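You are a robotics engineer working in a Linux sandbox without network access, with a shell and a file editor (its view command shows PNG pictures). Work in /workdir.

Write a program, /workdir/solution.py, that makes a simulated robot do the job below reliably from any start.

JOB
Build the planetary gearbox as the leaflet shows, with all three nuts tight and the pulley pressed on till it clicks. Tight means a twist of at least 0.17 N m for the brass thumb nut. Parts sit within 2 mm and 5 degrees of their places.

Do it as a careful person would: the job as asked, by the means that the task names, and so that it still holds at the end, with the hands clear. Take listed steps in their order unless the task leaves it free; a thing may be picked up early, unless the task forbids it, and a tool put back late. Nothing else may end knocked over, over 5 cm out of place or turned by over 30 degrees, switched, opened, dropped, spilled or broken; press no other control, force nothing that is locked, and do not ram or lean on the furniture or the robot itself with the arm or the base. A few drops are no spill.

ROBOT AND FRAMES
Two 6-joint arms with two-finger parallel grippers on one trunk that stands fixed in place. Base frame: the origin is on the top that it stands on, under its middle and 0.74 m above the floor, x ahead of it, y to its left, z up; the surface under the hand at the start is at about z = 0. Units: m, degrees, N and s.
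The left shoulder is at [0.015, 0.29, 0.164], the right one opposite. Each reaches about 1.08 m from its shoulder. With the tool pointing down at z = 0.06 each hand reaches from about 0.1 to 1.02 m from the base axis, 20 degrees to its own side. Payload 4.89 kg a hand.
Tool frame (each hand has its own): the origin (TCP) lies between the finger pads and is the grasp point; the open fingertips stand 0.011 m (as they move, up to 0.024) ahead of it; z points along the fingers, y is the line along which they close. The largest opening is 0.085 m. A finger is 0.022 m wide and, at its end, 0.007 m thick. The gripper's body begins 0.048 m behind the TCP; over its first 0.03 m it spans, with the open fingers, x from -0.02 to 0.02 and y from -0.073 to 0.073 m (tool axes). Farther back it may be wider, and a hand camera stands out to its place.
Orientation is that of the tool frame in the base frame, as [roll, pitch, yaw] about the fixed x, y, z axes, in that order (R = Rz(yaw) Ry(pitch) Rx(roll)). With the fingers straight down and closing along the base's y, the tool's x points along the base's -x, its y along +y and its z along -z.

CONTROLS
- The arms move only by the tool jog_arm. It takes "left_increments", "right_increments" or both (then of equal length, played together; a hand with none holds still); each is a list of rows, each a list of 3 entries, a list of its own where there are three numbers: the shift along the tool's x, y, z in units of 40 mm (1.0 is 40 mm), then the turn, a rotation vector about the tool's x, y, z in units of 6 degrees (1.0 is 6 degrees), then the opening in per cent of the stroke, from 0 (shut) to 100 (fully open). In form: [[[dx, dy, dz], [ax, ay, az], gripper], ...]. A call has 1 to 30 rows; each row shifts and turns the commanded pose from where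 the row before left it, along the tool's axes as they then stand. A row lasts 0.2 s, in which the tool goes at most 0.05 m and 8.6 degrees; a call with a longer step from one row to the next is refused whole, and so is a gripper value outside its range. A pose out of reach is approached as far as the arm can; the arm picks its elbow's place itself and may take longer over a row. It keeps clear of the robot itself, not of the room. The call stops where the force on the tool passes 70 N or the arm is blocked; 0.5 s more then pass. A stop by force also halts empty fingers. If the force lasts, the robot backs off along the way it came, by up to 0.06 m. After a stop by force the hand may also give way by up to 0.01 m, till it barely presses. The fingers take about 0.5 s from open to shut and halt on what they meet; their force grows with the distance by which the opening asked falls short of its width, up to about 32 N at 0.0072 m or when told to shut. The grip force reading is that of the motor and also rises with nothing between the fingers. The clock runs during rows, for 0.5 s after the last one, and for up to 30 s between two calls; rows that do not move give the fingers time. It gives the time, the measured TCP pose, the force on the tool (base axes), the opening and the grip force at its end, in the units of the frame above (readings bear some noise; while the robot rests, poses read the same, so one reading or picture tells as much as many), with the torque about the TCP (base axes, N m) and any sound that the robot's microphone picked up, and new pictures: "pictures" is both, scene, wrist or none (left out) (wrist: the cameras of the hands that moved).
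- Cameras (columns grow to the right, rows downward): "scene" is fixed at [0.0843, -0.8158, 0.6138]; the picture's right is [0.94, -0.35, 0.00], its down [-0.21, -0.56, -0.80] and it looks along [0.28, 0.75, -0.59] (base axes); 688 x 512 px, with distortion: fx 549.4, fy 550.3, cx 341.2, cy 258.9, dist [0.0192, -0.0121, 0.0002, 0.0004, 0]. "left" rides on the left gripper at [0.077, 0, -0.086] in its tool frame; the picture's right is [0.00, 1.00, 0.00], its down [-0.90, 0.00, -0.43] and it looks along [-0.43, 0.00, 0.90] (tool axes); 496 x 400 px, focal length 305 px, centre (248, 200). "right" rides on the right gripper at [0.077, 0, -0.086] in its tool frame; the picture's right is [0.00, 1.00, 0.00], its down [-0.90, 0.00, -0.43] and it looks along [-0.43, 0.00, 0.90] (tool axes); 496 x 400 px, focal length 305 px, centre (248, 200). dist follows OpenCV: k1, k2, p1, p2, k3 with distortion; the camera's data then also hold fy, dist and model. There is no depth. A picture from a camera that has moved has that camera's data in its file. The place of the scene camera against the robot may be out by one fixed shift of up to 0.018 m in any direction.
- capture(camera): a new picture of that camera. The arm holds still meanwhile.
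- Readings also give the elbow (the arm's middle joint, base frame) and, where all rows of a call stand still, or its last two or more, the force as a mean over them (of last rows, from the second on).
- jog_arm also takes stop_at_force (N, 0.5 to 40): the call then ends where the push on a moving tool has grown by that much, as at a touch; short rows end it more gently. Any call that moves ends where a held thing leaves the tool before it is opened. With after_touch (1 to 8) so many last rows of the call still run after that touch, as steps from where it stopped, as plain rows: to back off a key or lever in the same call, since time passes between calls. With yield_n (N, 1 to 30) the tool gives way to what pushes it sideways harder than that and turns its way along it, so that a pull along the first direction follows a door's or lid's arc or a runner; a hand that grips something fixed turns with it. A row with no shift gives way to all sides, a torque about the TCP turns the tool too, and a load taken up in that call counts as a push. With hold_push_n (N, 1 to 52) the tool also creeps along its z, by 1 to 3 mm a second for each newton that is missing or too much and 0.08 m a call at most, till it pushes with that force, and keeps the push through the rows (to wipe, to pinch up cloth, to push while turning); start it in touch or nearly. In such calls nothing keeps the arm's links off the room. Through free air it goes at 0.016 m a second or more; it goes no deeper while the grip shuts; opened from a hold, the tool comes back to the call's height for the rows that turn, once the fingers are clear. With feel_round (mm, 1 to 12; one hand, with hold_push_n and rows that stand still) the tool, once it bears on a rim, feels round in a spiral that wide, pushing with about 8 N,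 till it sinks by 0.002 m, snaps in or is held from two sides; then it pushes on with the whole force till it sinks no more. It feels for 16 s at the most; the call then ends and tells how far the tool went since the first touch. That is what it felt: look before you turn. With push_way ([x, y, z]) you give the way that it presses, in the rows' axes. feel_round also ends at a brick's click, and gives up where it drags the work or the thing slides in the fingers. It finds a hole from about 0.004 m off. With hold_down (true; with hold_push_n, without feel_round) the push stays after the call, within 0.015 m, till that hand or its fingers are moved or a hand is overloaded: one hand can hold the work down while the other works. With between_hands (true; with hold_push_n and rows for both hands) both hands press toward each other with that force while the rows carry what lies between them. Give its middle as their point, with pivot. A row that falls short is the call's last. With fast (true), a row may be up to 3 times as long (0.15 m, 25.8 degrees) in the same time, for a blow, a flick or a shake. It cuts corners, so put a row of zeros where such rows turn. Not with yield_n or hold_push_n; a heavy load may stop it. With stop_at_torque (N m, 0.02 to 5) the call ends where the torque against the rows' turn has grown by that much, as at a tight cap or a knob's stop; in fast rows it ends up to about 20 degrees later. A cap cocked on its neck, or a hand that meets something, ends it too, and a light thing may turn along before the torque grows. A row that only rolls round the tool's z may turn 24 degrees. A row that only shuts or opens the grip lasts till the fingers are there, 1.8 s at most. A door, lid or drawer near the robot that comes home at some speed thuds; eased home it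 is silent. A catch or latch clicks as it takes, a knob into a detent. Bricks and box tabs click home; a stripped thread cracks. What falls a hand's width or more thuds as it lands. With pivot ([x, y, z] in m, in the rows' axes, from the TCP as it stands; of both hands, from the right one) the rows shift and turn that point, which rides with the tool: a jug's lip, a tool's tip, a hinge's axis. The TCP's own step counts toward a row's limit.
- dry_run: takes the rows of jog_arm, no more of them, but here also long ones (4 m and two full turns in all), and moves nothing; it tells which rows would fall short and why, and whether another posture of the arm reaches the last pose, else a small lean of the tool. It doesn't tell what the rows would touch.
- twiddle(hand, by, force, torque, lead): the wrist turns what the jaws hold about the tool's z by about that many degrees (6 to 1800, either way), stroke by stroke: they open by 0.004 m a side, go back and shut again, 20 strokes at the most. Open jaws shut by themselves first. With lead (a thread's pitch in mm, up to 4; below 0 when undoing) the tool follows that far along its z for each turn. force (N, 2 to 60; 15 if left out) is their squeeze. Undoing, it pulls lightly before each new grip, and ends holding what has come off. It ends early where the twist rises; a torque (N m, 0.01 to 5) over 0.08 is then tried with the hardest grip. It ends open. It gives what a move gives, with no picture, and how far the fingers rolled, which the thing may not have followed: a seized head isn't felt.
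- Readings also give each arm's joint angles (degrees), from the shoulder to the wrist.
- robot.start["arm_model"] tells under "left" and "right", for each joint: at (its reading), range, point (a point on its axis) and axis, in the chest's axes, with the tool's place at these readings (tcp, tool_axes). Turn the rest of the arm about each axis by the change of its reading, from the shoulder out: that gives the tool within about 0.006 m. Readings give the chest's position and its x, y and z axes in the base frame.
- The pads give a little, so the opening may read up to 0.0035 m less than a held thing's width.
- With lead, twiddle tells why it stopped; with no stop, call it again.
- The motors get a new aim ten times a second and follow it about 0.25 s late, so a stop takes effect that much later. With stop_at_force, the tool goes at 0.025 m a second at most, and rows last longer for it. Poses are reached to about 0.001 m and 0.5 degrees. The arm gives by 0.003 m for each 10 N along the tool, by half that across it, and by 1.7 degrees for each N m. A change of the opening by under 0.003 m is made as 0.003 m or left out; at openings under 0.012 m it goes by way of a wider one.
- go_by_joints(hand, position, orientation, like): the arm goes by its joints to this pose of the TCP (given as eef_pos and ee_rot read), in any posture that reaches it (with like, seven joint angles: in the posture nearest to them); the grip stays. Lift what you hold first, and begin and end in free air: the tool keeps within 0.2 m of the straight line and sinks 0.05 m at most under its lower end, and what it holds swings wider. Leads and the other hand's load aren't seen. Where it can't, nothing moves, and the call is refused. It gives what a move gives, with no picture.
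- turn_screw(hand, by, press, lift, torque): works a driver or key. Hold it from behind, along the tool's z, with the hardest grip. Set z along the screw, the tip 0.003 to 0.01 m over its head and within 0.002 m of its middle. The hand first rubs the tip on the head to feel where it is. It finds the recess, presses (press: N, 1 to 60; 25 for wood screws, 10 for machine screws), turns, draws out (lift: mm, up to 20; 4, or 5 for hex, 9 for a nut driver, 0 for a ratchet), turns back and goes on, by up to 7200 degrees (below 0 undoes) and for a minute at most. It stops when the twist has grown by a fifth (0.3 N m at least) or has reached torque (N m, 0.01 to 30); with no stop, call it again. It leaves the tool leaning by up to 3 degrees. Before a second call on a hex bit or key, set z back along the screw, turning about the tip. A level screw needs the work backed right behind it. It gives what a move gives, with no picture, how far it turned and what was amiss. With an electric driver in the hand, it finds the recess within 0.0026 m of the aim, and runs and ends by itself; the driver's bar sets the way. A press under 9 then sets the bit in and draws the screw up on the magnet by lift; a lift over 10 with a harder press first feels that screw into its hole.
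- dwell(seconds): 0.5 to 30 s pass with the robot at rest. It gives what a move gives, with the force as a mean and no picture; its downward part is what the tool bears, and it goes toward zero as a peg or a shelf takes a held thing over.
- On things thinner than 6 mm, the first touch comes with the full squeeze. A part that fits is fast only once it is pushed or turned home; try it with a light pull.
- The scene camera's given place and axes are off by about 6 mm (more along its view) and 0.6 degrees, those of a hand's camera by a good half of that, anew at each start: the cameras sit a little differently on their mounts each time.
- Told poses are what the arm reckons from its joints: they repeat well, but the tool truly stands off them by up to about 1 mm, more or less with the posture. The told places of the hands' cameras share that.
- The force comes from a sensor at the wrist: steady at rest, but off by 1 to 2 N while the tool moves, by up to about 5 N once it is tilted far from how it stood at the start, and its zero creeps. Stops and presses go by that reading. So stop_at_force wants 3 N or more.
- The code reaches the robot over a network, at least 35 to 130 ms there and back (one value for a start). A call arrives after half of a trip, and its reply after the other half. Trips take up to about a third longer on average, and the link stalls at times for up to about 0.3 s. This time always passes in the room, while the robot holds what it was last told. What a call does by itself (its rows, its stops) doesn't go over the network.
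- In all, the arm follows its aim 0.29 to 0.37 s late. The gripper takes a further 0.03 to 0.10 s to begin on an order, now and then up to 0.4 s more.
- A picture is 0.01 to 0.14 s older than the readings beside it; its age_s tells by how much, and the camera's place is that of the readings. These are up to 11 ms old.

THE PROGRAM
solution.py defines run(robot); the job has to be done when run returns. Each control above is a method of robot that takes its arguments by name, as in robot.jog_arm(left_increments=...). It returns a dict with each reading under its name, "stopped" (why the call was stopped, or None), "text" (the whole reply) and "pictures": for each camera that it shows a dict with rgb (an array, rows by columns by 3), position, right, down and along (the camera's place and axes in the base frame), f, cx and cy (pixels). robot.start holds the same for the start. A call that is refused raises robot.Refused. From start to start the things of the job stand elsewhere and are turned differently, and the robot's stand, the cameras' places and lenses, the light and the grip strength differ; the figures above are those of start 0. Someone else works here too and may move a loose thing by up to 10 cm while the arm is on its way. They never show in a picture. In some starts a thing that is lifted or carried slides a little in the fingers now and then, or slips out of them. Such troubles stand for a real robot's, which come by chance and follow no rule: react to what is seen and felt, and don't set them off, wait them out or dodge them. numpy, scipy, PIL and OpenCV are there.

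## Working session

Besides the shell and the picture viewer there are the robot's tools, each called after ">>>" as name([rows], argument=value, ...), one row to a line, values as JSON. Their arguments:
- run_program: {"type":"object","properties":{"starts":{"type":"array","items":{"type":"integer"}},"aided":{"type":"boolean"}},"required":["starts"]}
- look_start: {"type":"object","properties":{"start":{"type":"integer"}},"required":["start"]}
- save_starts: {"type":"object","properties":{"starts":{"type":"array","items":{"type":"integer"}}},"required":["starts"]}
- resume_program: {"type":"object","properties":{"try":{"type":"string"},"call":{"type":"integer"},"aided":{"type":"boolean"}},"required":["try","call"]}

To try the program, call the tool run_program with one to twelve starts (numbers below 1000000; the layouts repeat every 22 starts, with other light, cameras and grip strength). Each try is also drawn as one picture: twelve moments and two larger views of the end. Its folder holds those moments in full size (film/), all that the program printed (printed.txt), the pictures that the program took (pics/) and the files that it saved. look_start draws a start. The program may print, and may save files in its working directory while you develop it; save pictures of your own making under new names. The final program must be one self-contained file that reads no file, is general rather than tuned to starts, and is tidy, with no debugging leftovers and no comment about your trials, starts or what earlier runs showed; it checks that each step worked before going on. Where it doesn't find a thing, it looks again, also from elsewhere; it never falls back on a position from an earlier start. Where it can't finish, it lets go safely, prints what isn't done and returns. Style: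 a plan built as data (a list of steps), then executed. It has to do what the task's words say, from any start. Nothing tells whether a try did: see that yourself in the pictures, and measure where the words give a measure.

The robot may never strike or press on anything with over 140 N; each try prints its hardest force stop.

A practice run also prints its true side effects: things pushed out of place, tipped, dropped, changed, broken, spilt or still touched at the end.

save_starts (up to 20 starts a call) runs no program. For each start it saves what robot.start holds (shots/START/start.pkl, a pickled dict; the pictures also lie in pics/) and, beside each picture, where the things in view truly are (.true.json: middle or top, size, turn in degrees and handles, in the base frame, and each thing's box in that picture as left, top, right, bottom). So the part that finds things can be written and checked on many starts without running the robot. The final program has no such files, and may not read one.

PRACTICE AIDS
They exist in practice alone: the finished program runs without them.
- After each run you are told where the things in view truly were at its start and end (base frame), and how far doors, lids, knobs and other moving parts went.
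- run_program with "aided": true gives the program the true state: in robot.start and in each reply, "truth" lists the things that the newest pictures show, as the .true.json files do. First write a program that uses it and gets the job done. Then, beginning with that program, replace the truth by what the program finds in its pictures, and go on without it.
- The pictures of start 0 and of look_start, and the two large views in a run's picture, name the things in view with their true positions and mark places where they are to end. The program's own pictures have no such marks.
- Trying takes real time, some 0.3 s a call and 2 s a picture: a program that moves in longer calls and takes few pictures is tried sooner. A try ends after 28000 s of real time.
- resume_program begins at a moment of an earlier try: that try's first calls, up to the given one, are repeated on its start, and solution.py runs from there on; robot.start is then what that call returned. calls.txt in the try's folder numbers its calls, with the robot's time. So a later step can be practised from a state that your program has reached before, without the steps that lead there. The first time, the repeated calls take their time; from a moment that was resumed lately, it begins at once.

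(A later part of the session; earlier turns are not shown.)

```bash
cd /workdir && cat src/p6_build.py
```

```text
# ---------------------------------------------------------------- the plan

@dataclass(frozen=True)
class Step:
    """One part to fit. Heights are above the housing's foot: seat is that of the part's foot when it is home,
    entry that at which it can first meet the gearbox. The fingertips hold it tip above its foot."""
    kind: str
    action: str
    tip: float
    seat: float = 0.0
    entry: float = 0.0
    place: tuple = (0.0, 0.0)
    rides_on: str = "housing"


PLAN = [
    Step("housing", "stand", 16),
    Step("large bearing", "seat", 6.8, 8, 14),
    Step("carrier", "seat", 30.5, 1, 20),
    *[Step("pin", "seat", 14, 24, 30, tuple(hole), "carrier") for hole in PIN_HOLES],
    Step("ring gear", "seat", 3, 30, 69),
    *[Step("planet gear", "seat", 14.5, 30, 54, tuple(hole), "carrier") for hole in PIN_HOLES],
    Step("sun gear", "seat", 27, 30, 43),
    Step("cover", "seat", 19.5, 44, 89),
    *[Step("thumb nut", "screw", 5.5, 62, 69, tuple(stud)) for stud in STUDS],
    Step("small bearing", "seat", 6.0, 66, 89),
    Step("pulley", "press", 2.0, 76, 89),
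]
ATTEMPTS = 12
NUT_TORQUE = 0.25
HOME_WITHIN = 1.5


class Gearbox(Table):
    """Carries out the steps of the plan."""

    def part(self, kind):
        return next(thing for thing in self.built if thing.kind == kind)

    def all_of(self, *kinds):
        return [thing for thing in self.built if thing.kind in kinds]

    def shift(self, things, moved):
        """Moves things of the gearbox as a fit has moved the first of them."""
        motion = moved.pose @ inv(things[0].pose)
        for thing in things:
            thing.pose = motion @ thing.pose

    def measure(self, view):
        """Brings the gearbox's place, and the turn of its carrier, up to date; tells whether it was found."""
        held = [self.load.at(view.tool @ self.load.pose)] if self.load else []
        top = self.all_of(*FLANGED)[-1]
        others = held + [thing for thing in self.built if thing is not top]
        moved, = fit([search(top, view, spread((5, 5), step=1), (-2, 0, 2), others)], [view], others=others)
        score = edge_score(moved, view, others)
        LOG("gearbox by", top.kind, fmt(inv(top.pose) @ moved.pose), round(score, 2))  #D
        if score < 0.4:
            return False
        self.shift([top] + others[len(held):], moved)
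        if self.all_of("carrier") and not self.all_of("cover"):
            rotor = self.all_of("carrier", "pin", "planet gear")
            others = held + [thing for thing in self.built if thing not in rotor]
            marks = self.all_of("carrier", "pin")
            turns = [rotor[0].pose @ frame(yaw=turn) @ inv(rotor[0].pose) for turn in range(-30, 31, 2)]
            best = max(turns, key=lambda turn: sum(
                edge_score(t.at(turn @ t.pose), view, others) for t in marks) - abs(yaw_of(turn)) / 300)
            moved = fit([t.at(best @ t.pose) for t in marks], [view], (0.5, 0.5, 0, 0, 0, 3), others + rotor[len(marks):])
            self.shift(rotor, moved[0])
            LOG("carrier", fmt(inv(self.built[0].pose) @ rotor[0].pose))  #D
            for planet in self.all_of("planet gear"):
                around = held + [thing for thing in self.built if thing is not planet]
                planet.pose = search(planet, view, spread((1, 1)), np.arange(-12, 12, 1.5), around).pose
        return True

    def seat_of(self, step):
        """The pose in which the part is home; gears are turned so that their teeth mesh."""
        housing = self.built[0].pose
        place = apply(self.part(step.rides_on).pose, [*step.place, 0])[:2]
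        yaw = yaw_of(housing)
        if step.kind == "planet gear":
            bearing = heading(place - housing[:2, 3])
            yaw = bearing - (bearing - yaw_of(self.part("ring gear").pose) - 90) * RING_TEETH / PLANET_TEETH
        if step.kind == "sun gear":
            phases = []
            for planet in self.all_of("planet gear"):
                bearing = heading((planet.pose - housing)[:2, 3])
                facing = yaw_of(planet.pose) - bearing - 180
                phases.append(SUN_TEETH * bearing + 180 - facing * PLANET_TEETH)
            LOG("sun phases", wrap(np.array(phases)).round())  #D
            yaw = heading(unit(np.array(phases)).sum(0)) / SUN_TEETH
        return frame(*place, step.seat, yaw)

    def fitting_pose(self, step):
        """Of the turns at which the part is the same, the seat that leaves the hand most room."""
        arm, seat, points, rated = self.arm, self.seat_of(step), self.obstacles(), []
        for turn in np.arange(0, 360, self.load.shape.period or 10):
            turned = seat @ frame(yaw=turn)
            tool = turned @ inv(self.load.pose)
            if arm.suits(tool):
                apart, twist = arm.clearance(tool, self.width + 7, points)[0], arm.polar(tool)[3]
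                rated.append((min(apart, 6) - abs(twist) / 100 - abs(twist - arm.polar(arm.tool)[3]) / 50, turned))
        if not rated:
            raise Trouble(f"the {step.kind} cannot be fitted the way it is held")
        return max(rated, key=lambda r: r[0])[1]

    def fitters(self, step):
        """The arms that can work at the step's seat."""
        seat = self.seat_of(step)
        return [arm for arm in self.arms if arm.suits(tool_down(*seat[:3, 3], arm.plane(seat[:2, 3] - arm.base) + 180))]

    def held_in(self, view):
        """Measures how the part sits in the fingers; tells whether it is still straight and firmly held."""
        tool, expected = view.tool, self.load.at(view.tool @ self.load.pose)
        wide, spin = float(expected.shape.radius > 30), 3 * bool(expected.shape.period)
        across, _, down = tool[:3, :3].T
        pads = tool @ frame(z=finger_reach(self.width) - 4)

        def slid(swing, play):
            swung = expected.at(pads @ frame(pitch=swing) @ inv(pads) @ expected.pose)
            return search(swung, view, spread((play, 5), (across, down)) + 5 * down)

        def score(thing):
            return edge_score(thing, view)

        best, = fit([search(expected, view, spread((1.5,), [across]))], [view], (1, 1, wide, wide, wide, spin))
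        other, = fit([slid(0, 1)], [view], (0.5, 0.5, 1, 1, 1, spin))
        if max(score(best), score(other)) < 0.5:
            other, = fit([max((slid(swing, 3) for swing in range(-45, 46, 3)), key=score)], [view], (1, 1, 1, 2, 2, spin))
        LOG("held", fmt(self.load.pose), "best", fmt(inv(tool) @ best.pose), "other", fmt(inv(tool) @ other.pose), np.round([score(best), score(other)], 2), truth_of(self.arm, expected), expected.middle.round(1))  #D
        if score(other) > max(score(best) + 0.1, 0.42):
            self.load = self.load.at(inv(tool) @ other.pose)
            return norm(other.middle - expected.middle) < 2 and lean_of(other.pose) < 2
        if score(best) > 0.42:
            self.load = self.load.at(inv(tool) @ best.pose)
        return True

    def line_up(self, step):
        """Takes a look from beside the gearbox and brings the part over its seat. Gives the tool's pose for the
        part at home, or None if the part has to be taken anew."""
        arm, radius = self.arm, self.load.shape.radius
        top = max(thing.skin[:, 2].max() for thing in self.built) + 16
        tool = at_height(self.fitting_pose(step), top) @ inv(self.load.pose)
        over = tool_down(*self.built[0].middle[:2], tool[2, 3], yaw_of(tool))
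        stations = [over @ frame(*-min(60 + radius, 82) * unit(a)) for a in ((0,) if radius > 30 else range(-75, 76, 25))]
        view = self.look_from(min(filter(arm.suits, stations), key=lambda s: norm((s - arm.tool)[:2, 3]), default=over))
        if not self.held_in(view):
            return None
        if not self.measure(view):
            self.find_gearbox()
            self.travel(at_height(self.fitting_pose(step), top) @ inv(self.load.pose))
        home = self.fitting_pose(step) @ inv(self.load.pose)
        above = raised(home, step.entry - step.seat + 5)
        with self.watching_load():
            arm.move(*arm.sweep(arm.tool, at_height(home, arm.tool[2, 3]), 26), raised(above, 6), above, step=27)
            arm.settle(above)
        return home

    def find_gearbox(self):
        """Looks for the gearbox from higher up, after it was not where it had been."""
        top = self.all_of(*FLANGED)[-1]
        view = self.look_from(self.arm.overlook(top.middle))
        found = relocate(top, view, 110)
        if found.score > 0.35:
            self.shift([top] + [thing for thing in self.built if thing is not top], found)
        if not self.measure(view):
            raise Trouble("the gearbox is not to be seen")

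    def lower(self, home):
        """Lowers the part till it bears; gives how far the tool then stands above home."""
        arm = self.arm
        with self.watching_load():
            arm.jog(at_height(arm.tool, home[2, 3] - 2.5), step=1.6, rest=2, stop_at_force=5)
        LOG("lowered", fmt(inv(home) @ arm.tool), arm.read("wrist_force"))  #D
        return arm.tool[2, 3] - home[2, 3]

    def rub(self, radius, push):
        """Leads the part round a small circle under a light push, and rocks it about its axis."""
        arm, period = self.arm, self.load.shape.period
        axis, rock = arm.tool @ self.load.pose, period and min(180 / period, period / 3)
        circle = [nudged(axis, [*radius * unit(a), 0], rock * unit(a)[1] * Z) for a in range(0, 450, 45)]
        with self.watching_load():
            arm.jog(*[pose @ inv(self.load.pose) for pose in (*circle, axis)], rest=2, hold_push_n=push)
        LOG("rubbed", radius, fmt(inv(axis) @ arm.tool @ self.load.pose), arm.read("wrist_force"))  #D

    def work_in(self, home):
        """Lowers the part to its home, and feels for the way in where it catches; tells whether it got there."""
        fruitless, left = 0, self.lower(home)
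        while left > HOME_WITHIN and fruitless < 3:
            if fruitless < 2:
                self.rub(*((0.7, 6), (1.4, 10))[fruitless])
            else:
                self.arm.jog(rest=3, hold_push_n=10, feel_round=3)
                LOG("felt", fmt(inv(home) @ self.arm.tool), said(self.arm))  #D
            before, left = left, self.lower(home)
            fruitless = 0 if before - left > HOME_WITHIN else fruitless + 1
        return left <= HOME_WITHIN

    def seat(self, step, home):
        return self.work_in(home)

    def screw(self, step, home):
        """Runs the nut down its stud and tightens it; if it binds on the way, takes it off again."""
        arm = self.arm
        if not self.work_in(raised(home, step.entry - step.seat - 1.2)):
            return False
        turned = 0.0
        while turned < 5000:
            reply = self.twiddle(1800, lead=1.0, torque=NUT_TORQUE)
            turned += max(abs(reply.get("fingers rolled", 1000)), 300)
            LOG("twiddled", fmt(inv(home) @ arm.tool), said(arm), {k: v for k, v in reply.items() if k[:4] not in ("left", "righ", "text", "ches", "trut")})  #D
            if "twist" in reply["text"]:
                if arm.tool[2, 3] - home[2, 3] < 2:
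                    return True
                break
            arm.move(at_height(arm.tool, max(home[2, 3], arm.tool[2, 3])))
        self.twiddle(-1800, lead=-1.0)
        arm.grip(0)
        return False

    def twiddle(self, degrees, **options):
        with self.watching_load():
            reply = self.arm.call("twiddle", hand=self.arm.side, by=degrees, force=15, **options)
        self.arm.opening = self.arm.gap
        return reply

    def press(self, step, home):
        """Presses the pulley onto the shaft till it clicks."""
        arm = self.arm
        if not self.work_in(raised(home, 2)):
            return False
        with self.watching_load():
            reply = arm.jog(rest=10, hold_push_n=35)
        LOG("pressed", fmt(inv(home) @ arm.tool), arm.read("wrist_force"), said(arm))  #D
        if "click" not in reply["text"]:
            top = raised(home, self.load.shape.height - step.tip + 1)
            self.let_go(self.width + 7, 25)
            arm.grip(0)
            arm.jog(top, step=2, stop_at_force=5)
            arm.jog(rest=10, hold_push_n=45)
            LOG("pressed from above", fmt(inv(top) @ arm.tool), arm.read("wrist_force"), said(arm))  #D
        return True

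    def confirm(self, placed):
        """Looks whether the part sits in its seat; if so, it stays a part of the gearbox."""
        arm, others = self.arm, list(self.built)
        self.built.append(placed)
        middle = self.built[0].middle
        for yaw in yaw_of(arm.tool) - np.copysign([0, 70, 140], arm.polar(arm.tool)[3]):
            station = tool_down(*middle[:2], max(placed.skin[:, 2].max(), 50) + 75, yaw) @ frame(-25)
            view = self.look_from(station)
            self.measure(view)
            seen, = fit([placed], [view], (1, 1, 1.5, 1, 1, 5 * bool(placed.shape.period)), others)
            LOG("placed", fmt(inv(placed.pose) @ seen.pose), round(edge_score(seen, view, others), 2), truth_of(arm, placed))  #D
            if edge_score(seen, view, others) > 0.42 and norm(seen.middle - placed.middle) < 2.2:
                return True
        self.built.pop()
        return False

    def fit_part(self, step):
        """One attempt at a step; tells whether the part is now home."""
        if not self.take(step.kind, step.tip, self.fitters(step)):
            return False
        for _ in range(2):
            home = self.line_up(step)
            if home is None:
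                break
            placed = self.load.at(home @ self.load.pose)
            if getattr(self, step.action)(step, home):
                self.let_go(max(self.width + 7, self.arm.opening), placed.shape.height - step.tip + 10)
                return self.confirm(placed)
            with self.watching_load():
                self.arm.move(at_height(self.arm.tool, home[2, 3] + step.entry - step.seat + 10), step=4)
        return False

    def stand_housing(self, step):
        """One attempt at having the housing stand where both hands can work on it."""
        housing = self.candidate("housing")
        if min(norm(housing.middle[:2] - arm.base) for arm in self.arms) > 290 and housing.middle[0] > 170:
            self.loose.remove(housing)
            self.built.append(housing)
            return True
        self.take("housing", step.tip, self.arms)
        if self.load:
            self.set_down(self.arms, roomy=True)
        return False

    def put_aside(self):
        """Sets down what the hand holds."""
        if self.load:
            self.set_down([self.arm])

    def carry_out(self, step):
        attempt = self.stand_housing if step.action == "stand" else self.fit_part
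        trouble = "it would not go in"
        for _ in range(ATTEMPTS):
            try:
                self.put_aside()
                if attempt(step):
                    return
            except (Trouble, self.arm.robot.Refused) as error:
                trouble = error
                print(f"{step.kind}: {error}; trying again")
        raise Missing(trouble)

    def withdraw(self):
        """Sets down what is held and takes the hand away."""
        for action in (self.put_aside, self.park):
            try:
                action()
            except (Trouble, self.arm.robot.Refused) as error:
                print(f"while withdrawing: {error}")


def run(robot):
    gearbox, remaining = Gearbox(robot), list(PLAN)
    gearbox, remaining = HOOK(gearbox, remaining)  #D
    try:
        if not gearbox.loose:  #D
            gearbox.look_around()  #D
        #F gearbox.look_around()
        while remaining:
            SAVE(gearbox, remaining)  #D
            gearbox.carry_out(remaining[0])
            remaining.pop(0)
    except (Trouble, Missing, robot.Refused) as error:
        print(f"Stopped: {error}. Not done: {', '.join(step.kind for step in remaining)}.")
    gearbox.withdraw()
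    if not remaining:
        print("The gearbox is built.")
```

```bash
cd /workdir && cat src/p5_table.py
```

```text
# ---------------------------------------------------------------- the work on the table

CRUISE = 125.0
LOOSE_KINDS = (*NECKS, "shaft rest")
FLANGED = ("housing", "ring gear", "cover")

# Rounds of (x, distance to the side, height, yaw) from which each hand looks the table over.
SURVEYS = (((470, 230, 300, 180), (310, 230, 300, 180), (140, 170, 300, 180)),
           ((520, 400, 300, 150), (330, 400, 240, 100), (440, 110, 290, 180), (300, 110, 230, 200), (170, 130, 230, 130)))


def merit(thing):
    return thing.score + 0.5 * thing.detail + 0.15 * (lean_of(thing.pose) < 5)


class Table:
    """What lies where, and the two arms that look at it and move it."""

    def __init__(self, robot):
        readings = dict(robot.start)
        self.arms = [Arm(robot, side, readings) for side in ("left", "right")]
        self.fixed = [Thing("stand", np.eye(4))]
        self.loose, self.built = [], []
        self.load, self.width, self.landing = None, 0.0, None
        self.surveys = itertools.cycle(SURVEYS[::-1])

    # ---- moving about

    def obstacles(self, without=None):
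        points = [thing.skin for thing in self.fixed + self.loose + self.built if thing is not without]
        behind = [thing.skin[::5] * [1, 1, share] for thing in self.fixed for share in (0.1, 0.4, 0.7)]
        return np.vstack(points + behind)

    def lifted_clear(self, pose, points, margin):
        """The pose raised till the hand and its load keep the margin from everything."""
        gap = self.arm.gap if self.load else STROKE
        while min(self.arm.clearance(pose, gap, points, self.load)) < margin and pose[2, 3] < 420:
            pose = raised(pose, 8)
        return pose

    def route(self, goal):
        """Poses to the goal over whatever is in the way; a load is carried low and slowly."""
        arm, points = self.arm, self.obstacles()
        step, margin, slope = (20, 15, 1.2) if self.load else (40, 24, 0.7)
        way = [arm.tool] + arm.sweep(arm.tool, goal, step)
        if self.load:
            way[1:-1] = [at_height(pose, min(way[0][2, 3], goal[2, 3])) for pose in way[1:-1]]
        else:
            way = [at_height(pose, max(pose[2, 3], CRUISE)) for pose in way]
        heights = np.array([self.lifted_clear(pose, points, margin)[2, 3] for pose in way])
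        run = np.cumsum([0, *(norm((a - b)[:2, 3]) for a, b in zip(way, way[1:]))])
        heights = (heights - slope * abs(run - run[:, None])).max(1)
        return [at_height(pose, z) for pose, z in zip(way, heights)] + [goal]

    def travel(self, goal, look=False):
        go = self.arm.look if look else self.arm.move
        with self.watching_load():
            return go(*self.route(goal), step=32 if self.load else 49)

    def look_from(self, pose):
        if not self.load:
            self.arm.opening = STROKE
        return self.travel(self.lifted_clear(pose, self.obstacles(), 15), look=True)

    def park(self):
        spot = tool_down(450, self.arm.sign * 600, 300, 180 + self.arm.sign * 40)
        if norm((self.arm.tool - spot)[:3, 3]) > 20:
            self.travel(spot)

    def use(self, arm):
        if arm is not self.arm:
            self.park()
            self.arm = arm

    # ---- looking

    def take_in(self, view, kinds=LOOSE_KINDS):
        """Brings the list of loose things up to date with a view; gives those found in it."""
        self.loose = [thing for thing in self.loose if not is_gone(thing, view)]
        cut_off = [thing for thing in self.loose if 0 < view.share_shown(thing) < 0.9]
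        found = detect(view, kinds, self.fixed + self.built + cut_off)
        for new in found:
            rivals = [old for old in self.loose
                      if norm((old.middle - new.middle)[:2]) < max(0.8 * old.shape.radius, 0.8 * new.shape.radius, 12)]
            if all(merit(new) > merit(old) for old in rivals):
                self.loose = [old for old in self.loose if old not in rivals] + [new]
        LOG("found", [(t.kind, fmt(t.pose), round(t.score, 2)) for t in found])  #D
        return found

    def survey_views(self, stations):
        views = []
        for arm in sorted(self.arms, key=lambda a: a is not self.arm):
            self.use(arm)
            views += [(arm, self.look_from(tool_down(x, arm.sign * y, z, arm.sign * yaw))) for x, y, z, yaw in stations]
        return views

    def take_in_all(self, views, kinds=LOOSE_KINDS):
        for view in views:
            self.take_in(view, kinds)
        self.loose = [thing for thing in self.loose if not any(is_gone(thing, view) for view in views)]

    def look_around(self):
        """The first look: finds the leaflet and the parts, and the true places of the two hand cameras."""
        for self.arm in self.arms:
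            self.arm.move(at_height(self.arm.tool, max(300, self.arm.tool[2, 3])))
        self.use(self.arms[0])
        taken = self.survey_views(SURVEYS[0])
        self.fixed[1:] = [find_leaflet([view for _, view in taken])]
        self.take_in_all([view for _, view in taken], FLANGED)
        for arm in self.arms[::-1]:
            self.use(arm)
            self.calibrate()
        views = [View(view.picture, view.tool, arm.mount, view.gap) for arm, view in taken]
        self.fixed[1:] = fit(self.fixed[1:], views, reaches=(9, 6, 4, 3))
        self.loose = []
        self.take_in_all(views)

    def calibrate(self):
        """Finds the camera's place on the hand, by looking at one large part from all sides."""
        arm = self.arm
        for _ in range(4):
            plans = []
            for part in [thing for thing in self.loose if thing.kind in FLANGED and thing.score > 0.45]:
                middle = arm.plane(part.middle[:2] - arm.base) + 180
                poses = [tool_down(*part.middle[:2], part.shape.height / 2 + z, middle + turn) @ frame(back)
                         for turn, back, z in ((-100, 0, 85), (-30, -20, 170), (30, -45, 75), (100, 0, 85))]
                if all(map(arm.suits, poses)):
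                    plans.append((part.kind == "housing", part.score, part, poses))
            if plans:
                *_, part, poses = max(plans, key=lambda plan: plan[:2])
                mount = find_mount(part, [self.look_from(pose) for pose in poses])
                if mount is not None:
                    arm.mount = mount
                    return
                self.loose.remove(part)
            self.take_in_all([view for _, view in self.survey_views(next(self.surveys))], FLANGED)
            self.use(arm)
        raise Trouble(f"the {arm.side} hand's camera could not be calibrated")

    def candidate(self, kind):
        """The likeliest loose part of this kind; the table is looked over again if none is known."""
        for _ in range(3):
            known = [thing for thing in self.loose if thing.kind == kind]
            if known:
                return max(known, key=lambda t: min(t.score, 0.45) + 0.15 * (lean_of(t.pose) < 5)
                           + 0.05 * (self.arm.sign * t.middle[1] > 0))
            self.take_in_all([view for _, view in self.survey_views(next(self.surveys))])
        raise Missing(f"no {kind} is to be seen")

    def inspect(self, hold):
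        """Measures the part from close by, from the side from which it is to be taken."""
        part, arm = hold.part, self.arm
        station = nudged(hold.tool, part.middle - hold.tool[:3, 3]) @ frame(-25, 0, -85 - part.shape.radius / 2)
        view = self.look_from(station)
        self.loose = [t for t in self.loose if t.kind != part.kind or norm(t.middle - part.middle) > 5]
        found = [thing for thing in self.take_in(view) if thing.kind == part.kind]
        nearest = min(found, key=lambda t: norm(t.middle - part.middle), default=None)
        if nearest is None:
            self.look_near(part.middle)
        if nearest is None or norm(nearest.middle - part.middle) > 30:
            raise Trouble(f"the {part.kind} is not where it was")
        self.loose = [t for t in self.loose if t.kind != part.kind or norm(t.middle - nearest.middle) > 8] + [nearest]
        return nearest

    def look_near(self, point):
        """Takes in the surroundings of a point from higher up."""
        self.take_in(self.look_from(self.arm.overlook(point)))

    # ---- taking and setting down

    def choose_hold(self, part, tip, fitters, arms):
        """The best way for one of the arms to take the part: so that a fitter can fit it, else as a relay."""
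        points = self.obstacles(part)
        for holds, able in ((fitting_holds(part, tip), fitters), (relay_holds(part), arms)):
            rated = []
            for hold, arm in itertools.product(holds, arms):
                if arm not in able or not arm.suits(hold.tool):
                    continue
                for spare in (14, 7):
                    apart, above = arm.clearance(hold.tool, hold.width + spare, points)
                    if apart > 2 and above > 0.3:
                        cost = (hold.cost - min(apart, 10) - spare / 4 + abs(arm.polar(hold.tool)[3]) / 40
                                + 3 * (arm is not self.arm) - arm.sign * part.middle[1] / 100)
                        rated.append(replace(hold, cost=cost, spare=spare, arm=arm))
                        break
            for hold in sorted(rated, key=lambda h: h.cost)[:20]:
                self.use(hold.arm)
                if hold.arm.reaches(hold.tool):
                    return hold
        raise Trouble(f"the {part.kind} cannot be gripped where it lies")

    def pick(self, part, hold):
        arm = self.arm
        back = finger_reach(hold.width) - apply(inv(hold.tool), part.skin)[:, 2].min() + 10
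        arm.opening = hold.width + hold.spare
        arm.move(*self.route(hold.tool @ frame(z=-back - 15)), hold.tool @ frame(z=-back), step=40)
        blocked = arm.jog(hold.tool, step=4.5, stop_at_force=5)["stopped"]
        if not blocked:
            arm.grip(0)
        LOG("grip", arm.gap, "err", fmt(inv(hold.tool) @ arm.tool), blocked)  #D
        if blocked or not -3.5 < arm.gap - hold.width < 2:
            self.let_go(hold.width + hold.spare, back + 10)
            self.look_near(part.middle)
            raise Trouble(f"the fingers did not get hold of the {part.kind}")
        self.loose.remove(part)
        held = inv(arm.tool) @ hold.part.pose
        self.load, self.width = hold.part.at(nudged(held, (inv(hold.tool) @ hold.part.pose - held)[1, 3] * Y)), arm.gap
        self.landing = on_table(part.shape, np.eye(4)) if hold.landing is None else hold.landing

    @contextmanager
    def watching_load(self):
        """If the part has left the fingers in the enclosed moves, looks where it has fallen and raises Trouble."""
        try:
            yield
        finally:
            if self.load and self.arm.gap < self.width - 3.5:
                lost, self.load = self.load.at(self.arm.tool @ self.load.pose), None
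                LOG("SLIP", lost.kind, fmt(lost.pose), "gearbox", self.built and (lost.middle - self.built[0].middle).round(), said(self.arm))  #D
                self.look_near(lost.middle)
                LOG("  lies", truth_of(self.arm, lost))  #D
                raise Trouble(f"the {lost.kind} slipped out of the fingers")

    def let_go(self, opening, retreat):
        self.arm.grip(opening)
        self.load = None
        self.arm.move(self.arm.tool @ frame(z=-retreat), step=20)

    def set_down(self, fitters, roomy=False):
        """Sets the load down on a free spot from which one of the fitters can take it; if roomy, each of them."""
        arm, load, points = self.arm, self.load, self.obstacles()
        here = (arm.tool @ load.pose)[:2, 3]
        spots = spread((160, 360), step=20) + [310, 0, 0]
        room = cKDTree(points[:, :2]).query(spots[:, :2])[0] - load.shape.radius
        ease = np.array([[norm(spot[:2] - a.base) - 600 * (a.sign * spot[1] < -150) for a in fitters] for spot in spots])
        ease = ease.min(1) - 40 if roomy else ease.max(1)
        costs = norm(spots[:, :2] - here, axis=1) - 8 * np.minimum(room, 40) + 1e3 * (room < 12) + 1e3 * (ease < 290)
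        rated = []
        for k, yaw in itertools.product(np.argsort(costs)[:12], range(0, 360, 30)):
            pose = frame(*spots[k], yaw) @ self.landing
            tool = pose @ inv(load.pose)
            if arm.suits(tool):
                apart, above = arm.clearance(tool, self.width + 12, points)
                if apart > 6 and above > 0.3:
                    rated.append((costs[k] + abs(arm.polar(tool)[3] - arm.polar(arm.tool)[3]) - 5 * apart, pose, tool))
        for _, pose, tool in sorted(rated, key=lambda r: r[0])[:20]:
            if arm.reaches(tool):
                self.travel(raised(tool, 16))
                with self.watching_load():
                    arm.jog(raised(tool, -4), step=1.8, stop_at_force=3 + WEIGHTS.get(load.kind, 0))
                LOG("set down", load.kind, fmt(pose), "err", fmt(inv(tool) @ arm.tool))  #D
                self.let_go(self.width + 12, finger_reach(self.width) - load.skin[:, 2].min() + 10)
                self.loose.append(Thing(load.kind, pose, score=1.0))
                return
        raise Trouble(f"there is no free spot for the {load.kind}")

    def take(self, kind, tip, fitters):
        """Finds a part and takes it; tells whether it is now held so that it can be fitted."""
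        part = self.inspect(self.choose_hold(self.candidate(kind), tip, fitters, self.arms))
        hold = self.choose_hold(part, tip, fitters, [self.arm])
        LOG("hold", self.arm.side, fmt(hold.tool), hold.width, hold.spare, "relay" if hold.landing is not None else "direct", "part", fmt(part.pose))  #D
        self.pick(part, hold)
        if hold.landing is not None:
            self.set_down(fitters)
        return hold.landing is None
```

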